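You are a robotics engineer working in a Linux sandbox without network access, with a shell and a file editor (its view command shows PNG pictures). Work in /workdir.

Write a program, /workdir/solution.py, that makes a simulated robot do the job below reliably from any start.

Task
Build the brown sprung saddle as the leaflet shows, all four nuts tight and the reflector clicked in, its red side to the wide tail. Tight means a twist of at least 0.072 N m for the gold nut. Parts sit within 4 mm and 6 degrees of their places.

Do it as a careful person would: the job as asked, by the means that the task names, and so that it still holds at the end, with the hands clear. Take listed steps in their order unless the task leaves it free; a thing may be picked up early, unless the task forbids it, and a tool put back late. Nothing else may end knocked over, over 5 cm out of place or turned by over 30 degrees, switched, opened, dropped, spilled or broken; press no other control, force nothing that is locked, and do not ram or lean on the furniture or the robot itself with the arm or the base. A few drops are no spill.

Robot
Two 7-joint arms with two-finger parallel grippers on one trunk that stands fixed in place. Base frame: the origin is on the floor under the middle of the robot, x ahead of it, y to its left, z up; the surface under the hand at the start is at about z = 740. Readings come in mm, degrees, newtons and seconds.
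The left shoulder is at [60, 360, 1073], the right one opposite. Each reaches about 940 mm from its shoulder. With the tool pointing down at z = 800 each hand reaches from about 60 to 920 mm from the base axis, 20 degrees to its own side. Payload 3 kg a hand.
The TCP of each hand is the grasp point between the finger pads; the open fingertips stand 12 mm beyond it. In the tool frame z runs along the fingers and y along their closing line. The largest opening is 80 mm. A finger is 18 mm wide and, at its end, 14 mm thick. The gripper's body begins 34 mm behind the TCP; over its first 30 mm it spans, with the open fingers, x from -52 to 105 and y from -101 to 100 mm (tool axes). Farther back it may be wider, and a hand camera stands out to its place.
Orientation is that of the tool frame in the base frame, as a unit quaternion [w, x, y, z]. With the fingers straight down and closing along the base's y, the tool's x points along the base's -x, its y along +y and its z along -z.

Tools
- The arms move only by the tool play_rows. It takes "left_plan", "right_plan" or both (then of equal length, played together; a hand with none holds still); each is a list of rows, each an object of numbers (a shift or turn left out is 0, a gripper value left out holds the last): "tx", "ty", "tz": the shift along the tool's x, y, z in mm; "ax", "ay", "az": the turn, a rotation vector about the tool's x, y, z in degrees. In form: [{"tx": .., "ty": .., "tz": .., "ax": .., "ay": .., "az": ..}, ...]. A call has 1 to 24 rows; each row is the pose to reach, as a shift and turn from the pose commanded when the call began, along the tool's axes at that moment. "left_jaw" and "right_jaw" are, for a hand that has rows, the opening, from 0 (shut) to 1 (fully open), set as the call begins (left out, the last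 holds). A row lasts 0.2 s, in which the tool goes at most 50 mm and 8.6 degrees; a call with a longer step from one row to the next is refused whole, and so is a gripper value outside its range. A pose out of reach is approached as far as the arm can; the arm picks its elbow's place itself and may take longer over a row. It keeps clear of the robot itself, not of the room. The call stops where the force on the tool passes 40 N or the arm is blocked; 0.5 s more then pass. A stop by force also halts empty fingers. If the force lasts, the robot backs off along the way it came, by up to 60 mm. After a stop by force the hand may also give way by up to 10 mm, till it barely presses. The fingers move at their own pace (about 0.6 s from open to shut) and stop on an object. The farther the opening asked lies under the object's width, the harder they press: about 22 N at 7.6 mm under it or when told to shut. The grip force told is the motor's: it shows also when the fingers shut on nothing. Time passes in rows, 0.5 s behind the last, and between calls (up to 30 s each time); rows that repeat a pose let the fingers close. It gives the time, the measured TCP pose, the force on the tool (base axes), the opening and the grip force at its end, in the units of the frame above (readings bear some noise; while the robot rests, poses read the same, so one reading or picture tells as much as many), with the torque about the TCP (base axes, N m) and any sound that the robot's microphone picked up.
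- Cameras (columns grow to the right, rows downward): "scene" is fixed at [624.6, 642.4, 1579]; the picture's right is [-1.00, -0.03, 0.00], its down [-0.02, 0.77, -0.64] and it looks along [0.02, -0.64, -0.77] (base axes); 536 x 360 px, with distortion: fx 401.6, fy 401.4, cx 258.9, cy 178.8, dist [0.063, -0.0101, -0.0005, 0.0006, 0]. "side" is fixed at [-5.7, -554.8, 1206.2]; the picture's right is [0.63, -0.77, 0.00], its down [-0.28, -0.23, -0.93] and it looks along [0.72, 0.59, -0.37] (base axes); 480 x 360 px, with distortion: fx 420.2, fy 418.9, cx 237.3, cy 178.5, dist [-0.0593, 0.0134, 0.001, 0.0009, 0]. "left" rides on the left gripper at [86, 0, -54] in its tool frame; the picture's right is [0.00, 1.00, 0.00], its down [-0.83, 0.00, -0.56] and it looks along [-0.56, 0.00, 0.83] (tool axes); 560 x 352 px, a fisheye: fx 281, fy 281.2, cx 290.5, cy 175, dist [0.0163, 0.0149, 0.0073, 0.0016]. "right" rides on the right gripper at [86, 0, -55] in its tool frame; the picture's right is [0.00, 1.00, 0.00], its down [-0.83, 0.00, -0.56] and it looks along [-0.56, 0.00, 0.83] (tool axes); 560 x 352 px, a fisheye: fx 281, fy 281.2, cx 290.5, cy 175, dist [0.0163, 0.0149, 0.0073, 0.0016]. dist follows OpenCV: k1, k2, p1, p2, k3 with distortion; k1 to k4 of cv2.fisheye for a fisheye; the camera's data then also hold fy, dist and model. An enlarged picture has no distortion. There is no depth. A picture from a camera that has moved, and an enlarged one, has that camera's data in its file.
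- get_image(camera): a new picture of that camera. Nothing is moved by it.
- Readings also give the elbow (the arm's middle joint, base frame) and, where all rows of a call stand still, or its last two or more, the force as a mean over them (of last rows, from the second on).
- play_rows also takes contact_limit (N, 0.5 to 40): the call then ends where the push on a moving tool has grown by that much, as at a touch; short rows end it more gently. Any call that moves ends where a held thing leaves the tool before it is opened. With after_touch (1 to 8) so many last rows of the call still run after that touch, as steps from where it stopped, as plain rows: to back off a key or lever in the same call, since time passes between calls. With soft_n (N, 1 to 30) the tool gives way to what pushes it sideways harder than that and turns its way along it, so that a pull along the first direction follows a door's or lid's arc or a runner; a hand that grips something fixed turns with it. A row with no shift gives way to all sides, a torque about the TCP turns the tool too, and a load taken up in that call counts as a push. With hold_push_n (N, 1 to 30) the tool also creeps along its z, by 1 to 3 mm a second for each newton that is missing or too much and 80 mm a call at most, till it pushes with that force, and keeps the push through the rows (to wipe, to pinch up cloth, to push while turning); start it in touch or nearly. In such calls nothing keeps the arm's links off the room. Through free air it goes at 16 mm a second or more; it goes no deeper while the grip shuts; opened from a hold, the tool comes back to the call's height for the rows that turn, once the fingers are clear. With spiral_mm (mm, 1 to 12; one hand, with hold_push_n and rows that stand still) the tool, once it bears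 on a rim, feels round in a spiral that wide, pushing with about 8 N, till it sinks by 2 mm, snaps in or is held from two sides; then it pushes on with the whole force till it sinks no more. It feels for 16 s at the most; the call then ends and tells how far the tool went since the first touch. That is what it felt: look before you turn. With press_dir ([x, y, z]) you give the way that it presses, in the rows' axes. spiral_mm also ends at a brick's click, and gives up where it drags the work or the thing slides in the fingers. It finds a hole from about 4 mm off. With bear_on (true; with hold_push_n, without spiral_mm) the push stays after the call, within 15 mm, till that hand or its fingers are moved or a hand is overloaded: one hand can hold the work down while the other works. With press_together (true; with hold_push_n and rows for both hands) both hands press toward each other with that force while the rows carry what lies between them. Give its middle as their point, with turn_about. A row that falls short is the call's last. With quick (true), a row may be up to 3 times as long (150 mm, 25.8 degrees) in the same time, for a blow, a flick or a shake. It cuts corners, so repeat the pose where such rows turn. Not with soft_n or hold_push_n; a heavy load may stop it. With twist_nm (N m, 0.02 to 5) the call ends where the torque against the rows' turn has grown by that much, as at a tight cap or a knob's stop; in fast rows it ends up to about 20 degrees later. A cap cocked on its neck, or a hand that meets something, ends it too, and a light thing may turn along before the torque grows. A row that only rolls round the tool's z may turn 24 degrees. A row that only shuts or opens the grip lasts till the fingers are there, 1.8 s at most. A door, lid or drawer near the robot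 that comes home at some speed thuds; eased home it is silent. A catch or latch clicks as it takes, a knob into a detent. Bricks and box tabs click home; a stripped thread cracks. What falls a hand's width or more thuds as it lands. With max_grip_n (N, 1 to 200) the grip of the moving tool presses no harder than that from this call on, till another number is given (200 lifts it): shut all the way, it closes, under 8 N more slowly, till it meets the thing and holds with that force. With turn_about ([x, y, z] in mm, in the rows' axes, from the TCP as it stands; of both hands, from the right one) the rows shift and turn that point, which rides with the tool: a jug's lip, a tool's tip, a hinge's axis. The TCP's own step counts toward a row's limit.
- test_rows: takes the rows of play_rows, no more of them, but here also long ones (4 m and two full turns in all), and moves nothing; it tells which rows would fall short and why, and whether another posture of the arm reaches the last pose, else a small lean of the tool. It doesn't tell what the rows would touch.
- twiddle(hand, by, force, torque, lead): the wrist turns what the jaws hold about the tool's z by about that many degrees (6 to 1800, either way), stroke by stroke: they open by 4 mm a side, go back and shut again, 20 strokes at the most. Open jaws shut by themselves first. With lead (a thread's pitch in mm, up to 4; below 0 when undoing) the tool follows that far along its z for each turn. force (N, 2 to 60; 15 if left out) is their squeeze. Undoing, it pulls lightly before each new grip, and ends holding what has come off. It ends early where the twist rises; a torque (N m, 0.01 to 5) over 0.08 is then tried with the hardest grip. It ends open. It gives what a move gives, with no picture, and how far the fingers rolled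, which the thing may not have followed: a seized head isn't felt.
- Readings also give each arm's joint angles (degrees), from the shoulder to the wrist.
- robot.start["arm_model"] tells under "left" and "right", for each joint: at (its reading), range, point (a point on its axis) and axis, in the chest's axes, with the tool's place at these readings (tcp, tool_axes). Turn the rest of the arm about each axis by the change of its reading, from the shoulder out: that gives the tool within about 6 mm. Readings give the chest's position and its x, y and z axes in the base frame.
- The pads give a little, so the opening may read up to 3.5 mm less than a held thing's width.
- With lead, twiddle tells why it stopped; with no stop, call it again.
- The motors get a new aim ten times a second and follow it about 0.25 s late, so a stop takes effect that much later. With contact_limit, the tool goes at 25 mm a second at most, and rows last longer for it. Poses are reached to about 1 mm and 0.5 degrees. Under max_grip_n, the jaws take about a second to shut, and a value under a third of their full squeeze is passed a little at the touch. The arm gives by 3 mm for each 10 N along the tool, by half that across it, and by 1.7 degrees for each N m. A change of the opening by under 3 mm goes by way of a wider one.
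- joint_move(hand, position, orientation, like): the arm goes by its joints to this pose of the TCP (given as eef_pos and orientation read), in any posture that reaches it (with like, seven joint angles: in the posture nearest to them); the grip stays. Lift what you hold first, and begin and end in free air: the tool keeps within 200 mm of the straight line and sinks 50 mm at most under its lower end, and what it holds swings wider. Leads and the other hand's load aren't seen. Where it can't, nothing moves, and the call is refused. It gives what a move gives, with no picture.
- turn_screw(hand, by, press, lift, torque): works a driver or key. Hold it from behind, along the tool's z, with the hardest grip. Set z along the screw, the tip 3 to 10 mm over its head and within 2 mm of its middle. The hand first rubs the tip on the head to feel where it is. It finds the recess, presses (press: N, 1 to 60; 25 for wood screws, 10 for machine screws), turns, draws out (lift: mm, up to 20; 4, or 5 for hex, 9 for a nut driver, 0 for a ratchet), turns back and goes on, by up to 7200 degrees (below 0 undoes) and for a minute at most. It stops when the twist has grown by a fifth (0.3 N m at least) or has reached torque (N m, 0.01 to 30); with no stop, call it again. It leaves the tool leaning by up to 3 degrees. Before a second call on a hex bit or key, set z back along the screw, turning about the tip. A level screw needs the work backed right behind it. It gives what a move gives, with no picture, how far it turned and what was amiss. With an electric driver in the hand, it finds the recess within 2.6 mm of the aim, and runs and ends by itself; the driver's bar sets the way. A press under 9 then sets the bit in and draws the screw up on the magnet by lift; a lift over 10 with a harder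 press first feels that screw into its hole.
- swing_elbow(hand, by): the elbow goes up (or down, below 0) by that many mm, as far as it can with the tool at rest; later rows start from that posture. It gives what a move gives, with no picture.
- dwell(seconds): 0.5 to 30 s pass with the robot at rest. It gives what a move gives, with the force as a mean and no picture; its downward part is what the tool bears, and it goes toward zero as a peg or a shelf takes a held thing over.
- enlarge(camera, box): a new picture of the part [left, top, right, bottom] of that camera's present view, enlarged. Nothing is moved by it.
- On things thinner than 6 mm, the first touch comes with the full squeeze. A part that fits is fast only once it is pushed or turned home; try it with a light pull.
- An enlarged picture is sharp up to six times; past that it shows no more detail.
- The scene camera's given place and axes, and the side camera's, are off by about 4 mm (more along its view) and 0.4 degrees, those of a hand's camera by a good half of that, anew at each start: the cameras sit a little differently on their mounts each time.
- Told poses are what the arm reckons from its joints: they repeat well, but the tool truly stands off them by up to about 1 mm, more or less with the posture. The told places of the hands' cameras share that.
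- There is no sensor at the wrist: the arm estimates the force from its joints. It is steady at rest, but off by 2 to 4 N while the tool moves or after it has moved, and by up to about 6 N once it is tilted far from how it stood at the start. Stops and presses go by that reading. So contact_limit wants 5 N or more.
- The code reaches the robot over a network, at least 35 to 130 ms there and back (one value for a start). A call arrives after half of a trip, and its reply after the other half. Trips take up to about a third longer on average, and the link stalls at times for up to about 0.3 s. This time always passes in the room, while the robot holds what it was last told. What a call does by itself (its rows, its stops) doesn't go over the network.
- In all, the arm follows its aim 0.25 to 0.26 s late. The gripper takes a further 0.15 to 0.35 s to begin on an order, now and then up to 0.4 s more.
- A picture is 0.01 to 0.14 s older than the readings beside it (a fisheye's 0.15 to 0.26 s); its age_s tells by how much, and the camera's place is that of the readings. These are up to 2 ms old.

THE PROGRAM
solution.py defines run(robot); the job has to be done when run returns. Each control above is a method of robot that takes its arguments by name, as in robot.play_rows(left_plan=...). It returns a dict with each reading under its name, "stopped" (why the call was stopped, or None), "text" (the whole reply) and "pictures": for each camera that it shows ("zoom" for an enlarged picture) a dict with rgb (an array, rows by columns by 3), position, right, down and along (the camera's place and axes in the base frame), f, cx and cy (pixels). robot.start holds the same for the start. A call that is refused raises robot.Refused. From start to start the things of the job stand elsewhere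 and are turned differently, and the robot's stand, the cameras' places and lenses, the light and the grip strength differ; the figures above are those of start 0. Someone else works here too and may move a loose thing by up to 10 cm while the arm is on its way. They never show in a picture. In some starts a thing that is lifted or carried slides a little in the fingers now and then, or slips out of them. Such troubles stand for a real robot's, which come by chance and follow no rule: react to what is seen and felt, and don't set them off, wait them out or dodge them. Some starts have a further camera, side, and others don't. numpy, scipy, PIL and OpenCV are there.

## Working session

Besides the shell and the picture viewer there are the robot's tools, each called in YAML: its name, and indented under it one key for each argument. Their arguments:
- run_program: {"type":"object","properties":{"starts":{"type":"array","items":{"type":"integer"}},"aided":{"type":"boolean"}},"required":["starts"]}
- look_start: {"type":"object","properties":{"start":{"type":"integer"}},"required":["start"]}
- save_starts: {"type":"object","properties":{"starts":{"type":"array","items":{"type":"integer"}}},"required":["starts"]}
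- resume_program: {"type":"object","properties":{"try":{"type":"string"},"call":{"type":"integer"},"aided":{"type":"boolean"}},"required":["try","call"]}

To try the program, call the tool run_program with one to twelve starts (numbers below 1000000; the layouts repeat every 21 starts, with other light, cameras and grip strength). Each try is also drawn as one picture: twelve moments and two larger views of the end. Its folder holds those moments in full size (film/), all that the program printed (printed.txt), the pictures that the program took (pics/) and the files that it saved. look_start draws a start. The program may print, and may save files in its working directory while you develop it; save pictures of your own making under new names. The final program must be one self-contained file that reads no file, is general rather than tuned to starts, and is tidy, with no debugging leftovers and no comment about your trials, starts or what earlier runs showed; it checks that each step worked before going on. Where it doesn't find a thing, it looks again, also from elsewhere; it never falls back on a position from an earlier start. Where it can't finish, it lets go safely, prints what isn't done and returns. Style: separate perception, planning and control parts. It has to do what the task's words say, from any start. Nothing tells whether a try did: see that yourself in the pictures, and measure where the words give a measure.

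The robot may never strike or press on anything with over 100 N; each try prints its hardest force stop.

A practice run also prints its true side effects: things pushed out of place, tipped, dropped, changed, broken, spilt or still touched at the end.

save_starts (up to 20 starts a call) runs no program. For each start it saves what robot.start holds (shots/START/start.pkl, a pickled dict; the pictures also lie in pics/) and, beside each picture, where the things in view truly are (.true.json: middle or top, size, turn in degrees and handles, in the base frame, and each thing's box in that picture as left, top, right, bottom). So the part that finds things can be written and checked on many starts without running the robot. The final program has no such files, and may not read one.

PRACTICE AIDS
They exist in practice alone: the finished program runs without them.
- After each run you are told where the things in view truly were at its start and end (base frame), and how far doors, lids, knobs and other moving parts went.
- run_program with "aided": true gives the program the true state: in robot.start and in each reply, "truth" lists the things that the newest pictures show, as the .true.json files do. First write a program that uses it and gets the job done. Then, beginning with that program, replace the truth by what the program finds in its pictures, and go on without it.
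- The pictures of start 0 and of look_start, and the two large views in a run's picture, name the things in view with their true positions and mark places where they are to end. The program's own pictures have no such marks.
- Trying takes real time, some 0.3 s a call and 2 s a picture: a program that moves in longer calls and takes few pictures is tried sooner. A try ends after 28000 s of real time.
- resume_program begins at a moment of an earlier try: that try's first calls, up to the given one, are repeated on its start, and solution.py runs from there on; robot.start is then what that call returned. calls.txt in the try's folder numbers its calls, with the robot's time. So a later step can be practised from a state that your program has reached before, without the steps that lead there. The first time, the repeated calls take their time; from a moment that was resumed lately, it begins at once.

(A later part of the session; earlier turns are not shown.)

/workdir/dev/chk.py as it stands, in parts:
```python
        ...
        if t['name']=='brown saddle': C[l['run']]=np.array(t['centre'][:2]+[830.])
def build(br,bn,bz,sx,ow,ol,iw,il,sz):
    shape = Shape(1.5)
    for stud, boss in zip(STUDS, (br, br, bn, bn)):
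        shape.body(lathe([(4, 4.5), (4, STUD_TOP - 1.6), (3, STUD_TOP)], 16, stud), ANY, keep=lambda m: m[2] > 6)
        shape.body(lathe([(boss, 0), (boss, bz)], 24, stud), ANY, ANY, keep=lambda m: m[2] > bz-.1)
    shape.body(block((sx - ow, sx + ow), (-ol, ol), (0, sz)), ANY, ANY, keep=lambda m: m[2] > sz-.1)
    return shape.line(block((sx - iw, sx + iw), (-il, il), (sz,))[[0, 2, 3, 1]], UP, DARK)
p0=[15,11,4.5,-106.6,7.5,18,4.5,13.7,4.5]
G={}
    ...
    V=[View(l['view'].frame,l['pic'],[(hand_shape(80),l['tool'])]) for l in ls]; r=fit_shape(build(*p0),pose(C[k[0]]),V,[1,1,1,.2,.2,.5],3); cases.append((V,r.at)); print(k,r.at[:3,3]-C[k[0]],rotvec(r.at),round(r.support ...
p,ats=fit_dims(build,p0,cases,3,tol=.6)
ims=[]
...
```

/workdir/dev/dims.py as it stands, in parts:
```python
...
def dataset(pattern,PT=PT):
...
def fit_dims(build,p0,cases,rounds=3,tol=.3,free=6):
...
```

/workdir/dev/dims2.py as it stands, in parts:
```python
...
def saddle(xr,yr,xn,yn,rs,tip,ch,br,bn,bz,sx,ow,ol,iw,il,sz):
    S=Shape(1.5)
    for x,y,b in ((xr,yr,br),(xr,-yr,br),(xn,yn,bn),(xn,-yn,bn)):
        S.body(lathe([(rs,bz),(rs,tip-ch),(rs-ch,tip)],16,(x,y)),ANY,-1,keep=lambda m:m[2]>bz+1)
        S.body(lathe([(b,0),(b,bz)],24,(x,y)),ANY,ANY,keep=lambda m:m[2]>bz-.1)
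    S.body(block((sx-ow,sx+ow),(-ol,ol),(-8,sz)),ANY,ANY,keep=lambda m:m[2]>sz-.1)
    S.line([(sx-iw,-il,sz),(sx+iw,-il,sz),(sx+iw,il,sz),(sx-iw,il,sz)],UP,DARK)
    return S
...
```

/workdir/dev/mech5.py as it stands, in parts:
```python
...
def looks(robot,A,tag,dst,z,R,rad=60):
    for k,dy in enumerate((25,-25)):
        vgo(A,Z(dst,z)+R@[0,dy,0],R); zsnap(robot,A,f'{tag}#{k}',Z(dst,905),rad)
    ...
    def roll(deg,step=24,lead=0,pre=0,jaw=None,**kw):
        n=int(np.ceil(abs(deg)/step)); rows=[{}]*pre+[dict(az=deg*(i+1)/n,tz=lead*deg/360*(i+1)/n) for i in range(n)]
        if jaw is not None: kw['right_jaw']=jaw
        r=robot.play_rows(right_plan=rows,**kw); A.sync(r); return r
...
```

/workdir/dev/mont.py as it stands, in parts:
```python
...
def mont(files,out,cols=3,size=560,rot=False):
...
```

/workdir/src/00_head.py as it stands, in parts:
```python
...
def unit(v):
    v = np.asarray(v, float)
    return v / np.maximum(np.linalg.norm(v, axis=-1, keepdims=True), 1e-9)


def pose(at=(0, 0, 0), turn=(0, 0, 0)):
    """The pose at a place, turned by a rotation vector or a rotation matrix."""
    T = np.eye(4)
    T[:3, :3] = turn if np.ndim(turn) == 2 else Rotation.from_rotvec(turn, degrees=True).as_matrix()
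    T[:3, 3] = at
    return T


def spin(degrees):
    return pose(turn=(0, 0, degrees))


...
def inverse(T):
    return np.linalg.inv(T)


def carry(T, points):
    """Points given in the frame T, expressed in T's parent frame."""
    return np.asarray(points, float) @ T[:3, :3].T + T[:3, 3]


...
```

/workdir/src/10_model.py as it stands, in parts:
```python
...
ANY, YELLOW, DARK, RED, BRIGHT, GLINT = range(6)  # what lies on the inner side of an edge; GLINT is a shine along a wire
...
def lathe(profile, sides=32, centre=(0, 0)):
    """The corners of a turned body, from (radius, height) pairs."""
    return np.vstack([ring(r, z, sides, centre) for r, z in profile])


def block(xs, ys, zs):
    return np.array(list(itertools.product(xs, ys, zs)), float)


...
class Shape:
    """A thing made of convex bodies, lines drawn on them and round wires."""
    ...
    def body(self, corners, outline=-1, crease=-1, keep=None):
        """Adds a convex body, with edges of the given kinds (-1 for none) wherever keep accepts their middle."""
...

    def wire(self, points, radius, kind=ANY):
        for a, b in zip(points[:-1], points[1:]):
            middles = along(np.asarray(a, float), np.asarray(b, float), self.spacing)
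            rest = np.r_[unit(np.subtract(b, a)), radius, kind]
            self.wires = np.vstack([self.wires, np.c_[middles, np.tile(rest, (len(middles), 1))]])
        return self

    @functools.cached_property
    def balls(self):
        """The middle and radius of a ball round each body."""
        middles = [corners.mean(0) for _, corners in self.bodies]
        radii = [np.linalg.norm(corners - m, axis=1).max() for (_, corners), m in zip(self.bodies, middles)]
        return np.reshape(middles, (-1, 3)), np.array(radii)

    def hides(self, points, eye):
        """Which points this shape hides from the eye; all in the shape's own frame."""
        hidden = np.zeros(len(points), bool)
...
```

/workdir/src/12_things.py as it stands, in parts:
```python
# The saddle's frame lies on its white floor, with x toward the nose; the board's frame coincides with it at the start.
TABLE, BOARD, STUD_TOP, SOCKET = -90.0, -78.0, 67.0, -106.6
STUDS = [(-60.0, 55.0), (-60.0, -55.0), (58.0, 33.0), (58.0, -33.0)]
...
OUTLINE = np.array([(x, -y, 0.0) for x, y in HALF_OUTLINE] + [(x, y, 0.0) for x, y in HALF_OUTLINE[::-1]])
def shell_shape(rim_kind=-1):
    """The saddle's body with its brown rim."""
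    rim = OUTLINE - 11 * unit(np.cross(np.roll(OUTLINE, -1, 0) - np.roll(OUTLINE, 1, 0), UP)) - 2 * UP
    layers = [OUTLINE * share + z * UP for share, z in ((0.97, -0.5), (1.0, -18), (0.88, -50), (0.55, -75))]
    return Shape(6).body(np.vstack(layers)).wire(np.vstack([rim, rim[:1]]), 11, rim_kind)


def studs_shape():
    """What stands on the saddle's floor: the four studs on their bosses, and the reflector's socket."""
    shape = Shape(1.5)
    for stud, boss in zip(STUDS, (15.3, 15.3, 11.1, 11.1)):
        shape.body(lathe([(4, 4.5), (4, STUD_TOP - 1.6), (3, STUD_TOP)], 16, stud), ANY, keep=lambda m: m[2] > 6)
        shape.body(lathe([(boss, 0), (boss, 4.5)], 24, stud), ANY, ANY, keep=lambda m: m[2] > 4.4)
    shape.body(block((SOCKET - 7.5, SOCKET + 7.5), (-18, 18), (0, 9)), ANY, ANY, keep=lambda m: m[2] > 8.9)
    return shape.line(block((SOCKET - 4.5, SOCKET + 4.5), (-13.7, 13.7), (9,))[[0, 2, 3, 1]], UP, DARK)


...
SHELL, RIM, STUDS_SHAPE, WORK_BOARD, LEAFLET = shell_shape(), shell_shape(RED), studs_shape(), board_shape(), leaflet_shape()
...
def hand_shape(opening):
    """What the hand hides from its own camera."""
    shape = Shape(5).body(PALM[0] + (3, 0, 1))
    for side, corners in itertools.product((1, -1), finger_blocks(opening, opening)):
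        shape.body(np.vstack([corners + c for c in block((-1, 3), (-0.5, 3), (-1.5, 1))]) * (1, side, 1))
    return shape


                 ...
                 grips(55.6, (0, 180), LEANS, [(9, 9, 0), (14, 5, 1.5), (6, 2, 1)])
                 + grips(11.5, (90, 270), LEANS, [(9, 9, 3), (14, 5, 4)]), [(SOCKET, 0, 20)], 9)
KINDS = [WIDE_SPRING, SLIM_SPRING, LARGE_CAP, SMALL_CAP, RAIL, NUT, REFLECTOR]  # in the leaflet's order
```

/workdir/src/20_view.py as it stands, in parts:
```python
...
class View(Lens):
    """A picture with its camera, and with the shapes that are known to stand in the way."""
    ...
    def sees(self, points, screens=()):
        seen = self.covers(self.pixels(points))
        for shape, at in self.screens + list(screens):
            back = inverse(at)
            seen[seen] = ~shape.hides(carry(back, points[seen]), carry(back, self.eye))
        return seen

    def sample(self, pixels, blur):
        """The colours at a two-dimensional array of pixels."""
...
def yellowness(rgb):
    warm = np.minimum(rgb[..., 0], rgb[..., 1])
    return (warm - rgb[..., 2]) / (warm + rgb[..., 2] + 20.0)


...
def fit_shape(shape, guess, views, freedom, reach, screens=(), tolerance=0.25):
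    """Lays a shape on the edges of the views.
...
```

View /workdir/view/a.png

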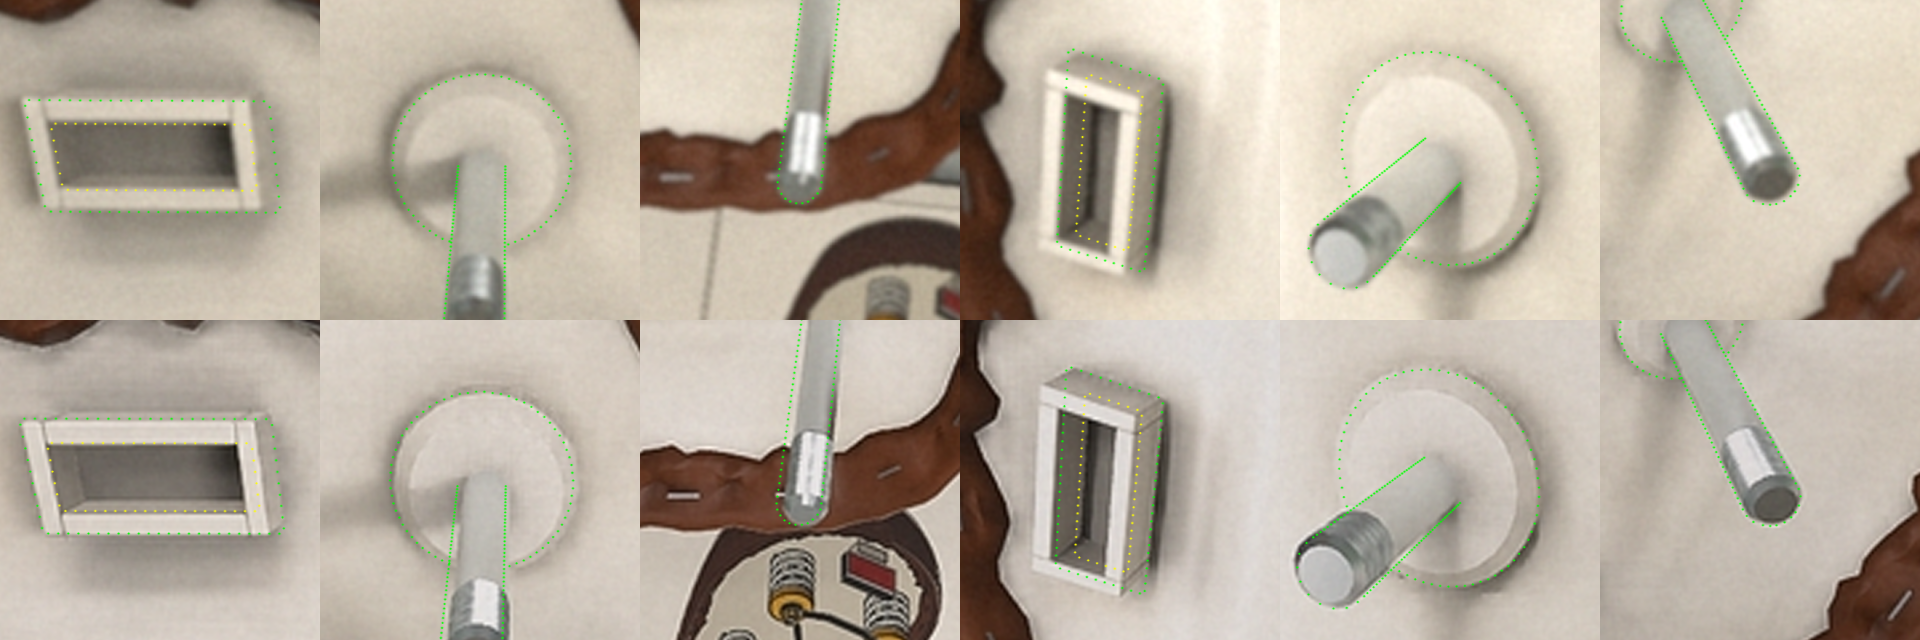

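```bash
cd /workdir && python3 - <<'E'
s=open('dev/chk.py').read()
s=s.replace("def build(br,bn,bz,sx,ow,ol,iw,il,sz):","def build(br,bn,bz,sx,ow,ol,iw,il,sz,ch,tz):")
s=s.replace("shape.body(lathe([(boss, 0), (boss, bz)], 24, stud), ANY, ANY, keep=lambda m: m[2] > bz-.1)","shape.body(lathe([(boss, 0), (boss, bz),(boss-ch,tz)], 24, stud), ANY, ANY, keep=lambda m: m[2] > bz-.1)")
s=s.replace("p0=[15,11,4.5,-106.6,7.5,18,4.5,13.7,4.5]","p0=[15.2,11,4.3,-107.5,7,17,4,13.5,11,2.5,8]")
s=s.replace("p,ats=fit_dims(build,p0,cases,3,tol=.6)","""sup=lambda p:np.mean([fit_shape(build(*p),a,V,[.5,.5,.5,.1,.1,.2],1).support for V,a in cases])
best=max(([*p0[:3],sx,*p0[4:8],sz,*p0[9:]] for sx in (-108.5,-107.5,-106.5) for sz in (8,10,12,14)),key=sup); print(best)
p,ats=fit_dims(build,best,cases,5,tol=.5); print(sup(p))""")
open('dev/chk.py','w').write(s)
E
python3 dev/chk.py | tail -7
```

```text
[15.2, 11, 4.3, -107.5, 7, 17, 4, 13.5, 10, 2.5, 8]
dims [  15.33   11.1     4.09 -107.82    7.15   16.73    4.28   13.37   10.09    2.6     7.98] rms 0.233
dims [  15.39   11.15    4.04 -107.92    7.2    16.56    4.36   13.31   10.04    2.64    7.98] rms 0.22
dims [  15.41   11.15    4.05 -107.95    7.21   16.44    4.37   13.29    9.98    2.65    7.97] rms 0.215
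dims [  15.43   11.15    4.06 -107.97    7.21   16.34    4.37   13.28    9.93    2.67    7.95] rms 0.213
dims [  15.43   11.16    4.1  -107.98    7.21   16.3     4.37   13.28    9.91    2.67    7.95] rms 0.213
0.48125582145788415
```

View /workdir/view/a.png

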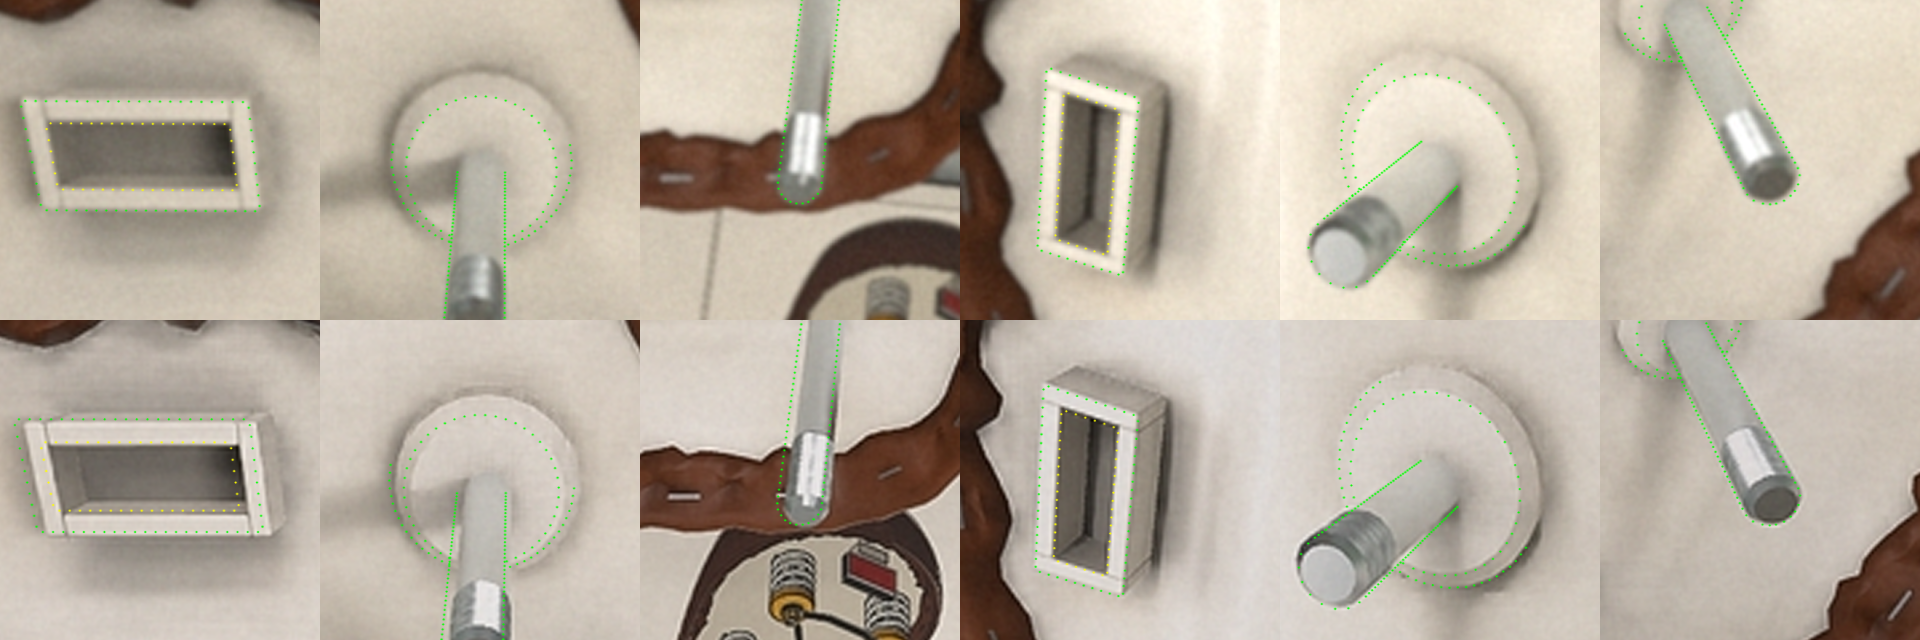

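```bash
cd /workdir && python3 - <<'E'
p='src/12_things.py'; s=open(p).read()
s=s.replace("-90.0, -78.0, 67.0, -106.6","-90.0, -78.0, 67.0, -108.0")
s=s.replace("(15.3, 15.3, 11.1, 11.1)","(15.4, 15.4, 11.15, 11.15)")
s=s.replace("lathe([(4, 4.5), (4, STUD_TOP - 1.6), (3, STUD_TOP)], 16, stud), ANY, keep=lambda m: m[2] > 6)","lathe([(4, 8), (4, STUD_TOP - 1.6), (3, STUD_TOP)], 16, stud), ANY, keep=lambda m: m[2] > 9)")
s=s.replace("shape.body(lathe([(boss, 0), (boss, 4.5)], 24, stud), ANY, ANY, keep=lambda m: m[2] > 4.4)","shape.body(lathe([(boss, 0), (boss, 4.1), (boss - 2.7, 8)], 24, stud), ANY, ANY, keep=lambda m: m[2] > 4)")
s=s.replace("block((SOCKET - 7.5, SOCKET + 7.5), (-18, 18), (0, 9)), ANY, ANY, keep=lambda m: m[2] > 8.9)","block((SOCKET - 7.2, SOCKET + 7.2), (-16.3, 16.3), (0, 10)), ANY, ANY, keep=lambda m: m[2] > 9)")
s=s.replace("block((SOCKET - 4.5, SOCKET + 4.5), (-13.7, 13.7), (9,))","block((SOCKET - 4.35, SOCKET + 4.35), (-13.3, 13.3), (10,))")
s=s.replace("OUTLINE - 11 * unit(np.cross(np.roll(OUTLINE, -1, 0) - np.roll(OUTLINE, 1, 0), UP)) - 2 * UP","OUTLINE - 10.5 * unit(np.cross(np.roll(OUTLINE, -1, 0) - np.roll(OUTLINE, 1, 0), UP))")
s=s.replace("wire(np.vstack([rim, rim[:1]]), 11, rim_kind)","wire(np.vstack([rim, rim[:1]]), 10.5, rim_kind)")
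s=s.replace("((0.97, -0.5), (1.0, -18)","((0.97, -2), (1.0, -18)")
s=s.replace("block((-1, 3), (-0.5, 3), (-1.5, 1))","block((-1, 1.5), (-0.5, 2), (-1.5, 1))")
s=s.replace("[(SOCKET, 0, 20)], 9)","[(SOCKET, 0, 20)], 10)")
open(p,'w').write(s)
p='src/20_view.py'; s=open(p).read()
open(p,'w').write(s.rstrip()+'\n')
E
cat > src/24_scene.py <<'E'


def disc(radius):
    return cv2.getStructuringElement(cv2.MORPH_ELLIPSE, (2 * radius + 1, 2 * radius + 1))


class Relief:
    """A height map with a cell for each square millimetre."""

    def __init__(self, corner, heights):
        self.corner, self.heights = np.round(corner[:2]), heights.astype(np.float32)
        self._grown = {0: self.heights}

    def with_things(self, things):
        relief = Relief(self.corner, self.heights)
        for shape, at in things:
            for planes, corners in shape.bodies:
                relief._paint_body(planes @ inverse(at), carry(at, corners))
            for centre, radius in zip(carry(at, shape.wires[:, :3]), shape.wires[:, 6]):
                cells, x, y = relief._patch(centre - radius, centre + radius)
                inside = radius ** 2 - (x - centre[0]) ** 2 - (y - centre[1]) ** 2
                np.maximum(cells, centre[2] + np.sqrt(np.abs(inside)), out=cells, where=inside > 0)
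        return relief

    def _patch(self, low, high):
        i0, j0 = np.clip(np.ceil(low[:2] - self.corner).astype(int), 0, self.heights.shape)
        i1, j1 = np.clip(np.floor(high[:2] - self.corner).astype(int) + 1, 0, self.heights.shape)
        return self.heights[i0:i1, j0:j1], self.corner[0] + np.arange(i0, i1)[:, None], self.corner[1] + np.arange(j0, j1)

    def _paint_body(self, planes, corners):
        cells, x, y = self._patch(corners.min(0), corners.max(0))
        top, bottom = np.full(cells.shape, np.inf), np.full(cells.shape, -np.inf)
        for a, b, c, d in planes:
            z = -(a * x + b * y + d) / (c if abs(c) > 1e-4 else 1e-4)
            top, bottom = (np.minimum(top, z), bottom) if c >= -1e-4 else (top, np.maximum(bottom, z))
        np.maximum(cells, top, out=cells, where=top >= bottom, casting="unsafe")

    def under(self, points, within=0):
        """The greatest height within a distance of each point."""
        if within not in self._grown:
            kernel = disc(within) if within < 12 else np.ones((2 * within - 3,) * 2, np.uint8)
            self._grown[within] = cv2.dilate(self.heights, kernel)
        i, j = (np.clip(np.rint(points[..., k] - self.corner[k]), 0, self.heights.shape[k] - 1).astype(np.int32)
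                for k in (0, 1))
        return self._grown[within][i, j]


class Part:
    """A part at a pose, with how well the pictures bear that out."""

    def __init__(self, kind, at, support=1.0):
        self.kind, self.at, self.support = kind, at, support


class Scene:
    """What is known of the work place."""

    def __init__(self, saddle):
        self.board = self.saddle = saddle
        self.leaflet = None
        self.loose = []  # parts in the base frame
        self.fitted = []  # parts in the saddle's frame
        table = Relief(saddle[:2, 3] - (400, 600), np.full((900, 1200), saddle[2, 3] + TABLE))
        self.ground = table.with_things([(Shape(5).body(WORK_BOARD.bodies[0][1]), saddle), (SHELL, saddle)])
        self.fixtures = self.ground.with_things([(WORK_BOARD, saddle)])

    def furniture(self):
        return [(WORK_BOARD, self.board), (SHELL, self.saddle)] + [(LEAFLET, self.leaflet)] * (self.leaflet is not None)

    def parts(self, without=None):
        return ([(part.kind.bulk, part.at) for part in self.loose if part is not without]
                + [(part.kind.bulk, self.saddle @ part.at) for part in self.fitted if part is not without])

    def relief(self, without=None):
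        return self.fixtures.with_things(self.furniture()[2:] + [(STUDS_SHAPE, self.saddle)] + self.parts(without))

    def missing(self, kind):
        """How many of a kind are not on the saddle yet."""
        return len(kind.seats) - sum(part.kind is kind for part in self.fitted)


class Chart:
    """The views laid over a piece of the ground: how yellow, dark and shiny each place looks."""

    HEIGHT, CELL = 14.0, 2

    def __init__(self, views, ground, centre, half, screens):
        self.corner = np.round(centre[:2] - half)
        points = np.zeros((4 * int(half[0] / 2), 4 * int(half[1] / 2), 3))
        points[..., :2] = np.moveaxis(np.indices(points.shape[:2]), 0, -1) + self.corner
        points[..., 2] = ground.under(points) + self.HEIGHT
        coarse = points[2::4, 2::4]
        sums, self.count = {}, np.zeros(np.array(points.shape[:2]) // self.CELL, np.float32)
        for view in views:
            seen = view.sees(coarse.reshape(-1, 3), screens).reshape(coarse.shape[:2]).astype(np.uint8)
            seen = cv2.resize(cv2.erode(seen, disc(1)), self.count.shape[::-1], interpolation=cv2.INTER_NEAREST)
            pixels = cv2.resize(view.pixels(points[1::2, 1::2].reshape(-1, 3)).reshape(*self.count.shape, 2),
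                                points.shape[1::-1])
            blur = max(0.5, 0.4 * view.f[0] / (view.eye[2] - points[0, 0, 2]))
            self.count += seen
            for look, amount in self._looks(view.sample(pixels, blur)).items():
                sums[look] = sums.get(look, 0) + seen * amount
        self.looks = {look: total / np.maximum(self.count, 1) for look, total in sums.items()}

    def _looks(self, rgb):
        def shrunk(values):
            return cv2.resize(values, self.count.shape[::-1], interpolation=cv2.INTER_AREA)

        light = np.log(rgb[..., 1] + 15)
        yellow = shrunk(np.clip((yellowness(rgb) - 0.28) / 0.15, 0, 1))
        dark = np.clip((cv2.morphologyEx(shrunk(light), cv2.MORPH_BLACKHAT, disc(13)) - 0.3) / 0.35, 0, 1)
        tinted = np.clip((np.abs(rgb[..., 0] - rgb[..., 2]) / (rgb[..., 0] + rgb[..., 2] + 20) - 0.15) / 0.1, 0, 1)
        ridges = np.clip(cv2.morphologyEx(light, cv2.MORPH_TOPHAT, disc(3)) / 0.3 - 0.2, 0, 1)
        shine = cv2.dilate(shrunk(ridges), disc(1)) * (1 - cv2.dilate(shrunk(tinted), disc(1)))
        return {YELLOW: yellow, DARK: dark, GLINT: shine}

    def peaks(self, look, stencils, apart, least, most):
        """The best matches of the stencils: the place of each, and its score for every stencil."""
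        scores = np.array([cv2.filter2D(self.looks[look], -1, s, borderType=cv2.BORDER_CONSTANT) for s in stencils])
        best, found = scores.max(0), []
        while len(found) < most and best.max() > least:
            i, j = np.unravel_index(best.argmax(), best.shape)
            found.append((self.corner + self.CELL * np.array([i, j]) + 0.5, scores[:, i, j]))
            cv2.circle(best, (int(j), int(i)), int(apart / self.CELL), 0, -1)
        return found


def stencil(inside, band):
    """A filter that gives the mean over the cells inside, less the mean over a band round them."""
    inside = inside.astype(np.uint8)
    around = cv2.dilate(inside, disc(band + 1)) - cv2.dilate(inside, disc(1))
    return (inside / inside.sum() - around / around.sum()).astype(np.float32)


@functools.lru_cache(maxsize=None)
def top_views(kind):
    """The ways in which a kind may lie, each with the stencil of its top view."""
    half = 2 * int(0.6 * max(np.abs(kind.bulk.corners()[:, :2]).max(), 25) + 9)
    blank = Relief(np.full(2, -half), np.full((2 * half + 1,) * 2, -1.0))
    lies = [spin(turn) @ rest for rest in kind.rests
            for turn in range(0, 360, 15 if kind.period else 30 if abs(rest[2, 2]) < 0.5 else 360)]
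    return lies, [stencil(blank.with_things([(kind.bulk, lie)]).heights[::2, ::2] > -1, 3) for lie in lies]
E
python3 - <<'E'
p='/workdir/src/10_model.py'; s=open(p).read()
s=s.replace('''    @functools.cached_property
    def balls''','''    def corners(self):
        return np.vstack([corners for _, corners in self.bodies] + [self.wires[:, :3]])

    @functools.cached_property
    def balls''')
open(p,'w').write(s)
E
cat > dev/chk.py <<'E'
import sys; sys.path.insert(0,'dev')
from dims import *
import time
sys.path.insert(0,'dev')
LF={1:(246,44,-7.6),2:(240,68,-1.8),15:(217,2,2.6)}
rows=[]
for s in (1,2,15):
    D=dataset(f'runs/007_start{s}')
    c=[np.array(t['centre'][:2]+[830.]) for l in D for t in l['truth'] or [] if t['name']=='brown saddle'][0]
    t0=time.time(); sc=Scene(pose(c)); sc.leaflet=pose(c+[LF[s][0],LF[s][1],-90],(0,0,LF[s][2])); print(time.time()-t0)
    V=[View(l['view'].frame,l['pic'],[(hand_shape(80),l['tool'])]) for l in D if l['tag'] in ('surveyAz','surveyBz','surveyA','surveyB','surveyC')]
    t0=time.time(); ch=Chart(V,sc.ground,c+[20,0,0],np.array([280,480]),sc.furniture()+[(STUDS_SHAPE,sc.saddle)]); print('chart',time.time()-t0)
    im=np.dstack([ch.looks[DARK],ch.looks[GLINT],ch.looks[YELLOW]])*255; im[ch.count==0]=60
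    im=np.ascontiguousarray(im.astype(np.uint8))
    t0=time.time()
    for k in KINDS:
        lies,st=top_views(k); pk=ch.peaks(k.look,st,k.radius*1.3,.1,7)
        print(k.name,[(tuple(int(v) for v in p-c[:2]),round(float(q.max()),2)) for p,q in pk])
    print(time.time()-t0)
    rows.append(im[::-1,::-1])
mont(rows,'view/a.png',2,900)
E
python3 dev/chk.py | grep -v ^runs
```

```text
0.041291236877441406
chart 2.3939321041107178
wide spring [((-63, -315), 0.33), ((10, -343), 0.29), ((-137, 208), 0.28), ((-117, 336), 0.23), ((-107, 0), 0.18), ((32, -357), 0.17), ((-127, 238), 0.12)]
slim spring [((-63, -313), 0.35), ((12, -345), 0.31), ((-123, 328), 0.27), ((-143, 208), 0.26), ((-111, 0), 0.25), ((-107, 344), 0.2), ((28, -361), 0.19)]
large cap [((-39, 184), 0.85), ((70, -331), 0.64), ((-57, 342), 0.58), ((-169, -289), 0.54), ((190, 462), 0.52), ((162, 462), 0.36), ((216, 452), 0.19)]
small cap [((-169, -289), 0.75), ((72, -331), 0.74), ((-43, 182), 0.51), ((186, 462), 0.5), ((-59, 338), 0.48), ((158, 464), 0.4), ((276, 474), 0.26)]
rail frame [((74, 244), 0.58), ((194, 244), 0.16), ((-73, -11), 0.15), ((-163, -21), 0.14), ((-49, 294), 0.14), ((138, 198), 0.14), ((-13, -47), 0.13)]
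nut [((-167, -297), 0.57), ((-171, -281), 0.51), ((154, 470), 0.49), ((-45, 172), 0.42), ((-25, 182), 0.42), ((280, 472), 0.42), ((80, -329), 0.4)]
reflector [((194, -289), 0.69), ((136, 228), 0.58), ((136, 262), 0.57), ((24, -111), 0.54), ((-219, 266), 0.52), ((2, 244), 0.5), ((-81, -105), 0.5)]
1.6961557865142822
0.04457807540893555
chart 2.9630134105682373
wide spring [((-131, 340), 0.29), ((-49, 300), 0.28), ((-89, -349), 0.27), ((-115, 362), 0.24), ((-25, -307), 0.23), ((-109, 0), 0.18), ((-23, 304), 0.17)]
slim spring [((-59, 292), 0.31), ((-131, 342), 0.31), ((-89, -347), 0.3), ((-115, 358), 0.25), ((-25, -307), 0.24), ((-111, -1), 0.22), ((-21, 298), 0.2)]
large cap [((-37, 164), 0.86), ((-185, 16), 0.73), ((190, 460), 0.51), ((-173, -205), 0.49), ((128, -235), 0.44), ((162, 460), 0.33), ((216, 452), 0.17)]
small cap [((-173, -207), 0.66), ((-33, 166), 0.65), ((128, -237), 0.63), ((-183, 14), 0.58), ((186, 462), 0.44), ((162, 464), 0.35), ((278, 474), 0.25)]
rail frame [((74, 244), 0.57), ((-17, 248), 0.17), ((192, 244), 0.15), ((-73, -11), 0.14), ((80, 154), 0.14), ((-163, -25), 0.13), ((-13, -47), 0.13)]
nut [((136, -233), 0.5), ((120, -239), 0.47), ((-169, -215), 0.46), ((276, 472), 0.44), ((-25, 174), 0.43), ((154, 470), 0.42), ((-173, 12), 0.4)]
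reflector [((204, 82), 0.66), ((134, 260), 0.56), ((134, 228), 0.54), ((24, -111), 0.51), ((-15, -117), 0.49), ((-81, -105), 0.49), ((-131, -59), 0.47)]
1.5591931343078613
0.042291879653930664
chart 2.982851505279541
wide spring [((-143, 172), 0.42), ((-77, 326), 0.37), ((170, -101), 0.28), ((200, -281), 0.23), ((-57, 344), 0.22), ((196, -97), 0.17), ((-113, 0), 0.17)]
slim spring [((-87, 320), 0.37), ((-139, 170), 0.37), ((174, -105), 0.32), ((200, -285), 0.25), ((-61, 338), 0.24), ((-111, -1), 0.22), ((196, -93), 0.21)]
large cap [((-53, 208), 0.71), ((-123, -211), 0.65), ((126, -191), 0.61), ((192, 460), 0.49), ((-171, 334), 0.47), ((164, 462), 0.34), ((218, 454), 0.2)]
small cap [((-123, -215), 0.82), ((126, -191), 0.77), ((-51, 210), 0.53), ((188, 462), 0.48), ((-171, 332), 0.47), ((162, 464), 0.37), ((210, 464), 0.23)]
rail frame [((76, 244), 0.59), ((-15, 248), 0.16), ((196, 244), 0.15), ((-71, -11), 0.14), ((-163, 14), 0.14), ((-151, -61), 0.14), ((240, 410), 0.13)]
nut [((116, -185), 0.51), ((136, -193), 0.43), ((-115, -213), 0.42), ((-131, -215), 0.41), ((-119, -223), 0.39), ((156, 472), 0.39), ((124, -197), 0.35)]
reflector [((136, 260), 0.6), ((136, 228), 0.6), ((-63, -333), 0.54), ((-81, -105), 0.51), ((-13, -117), 0.51), ((236, 430), 0.51), ((-139, -25), 0.49)]
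1.5243291854858398
```

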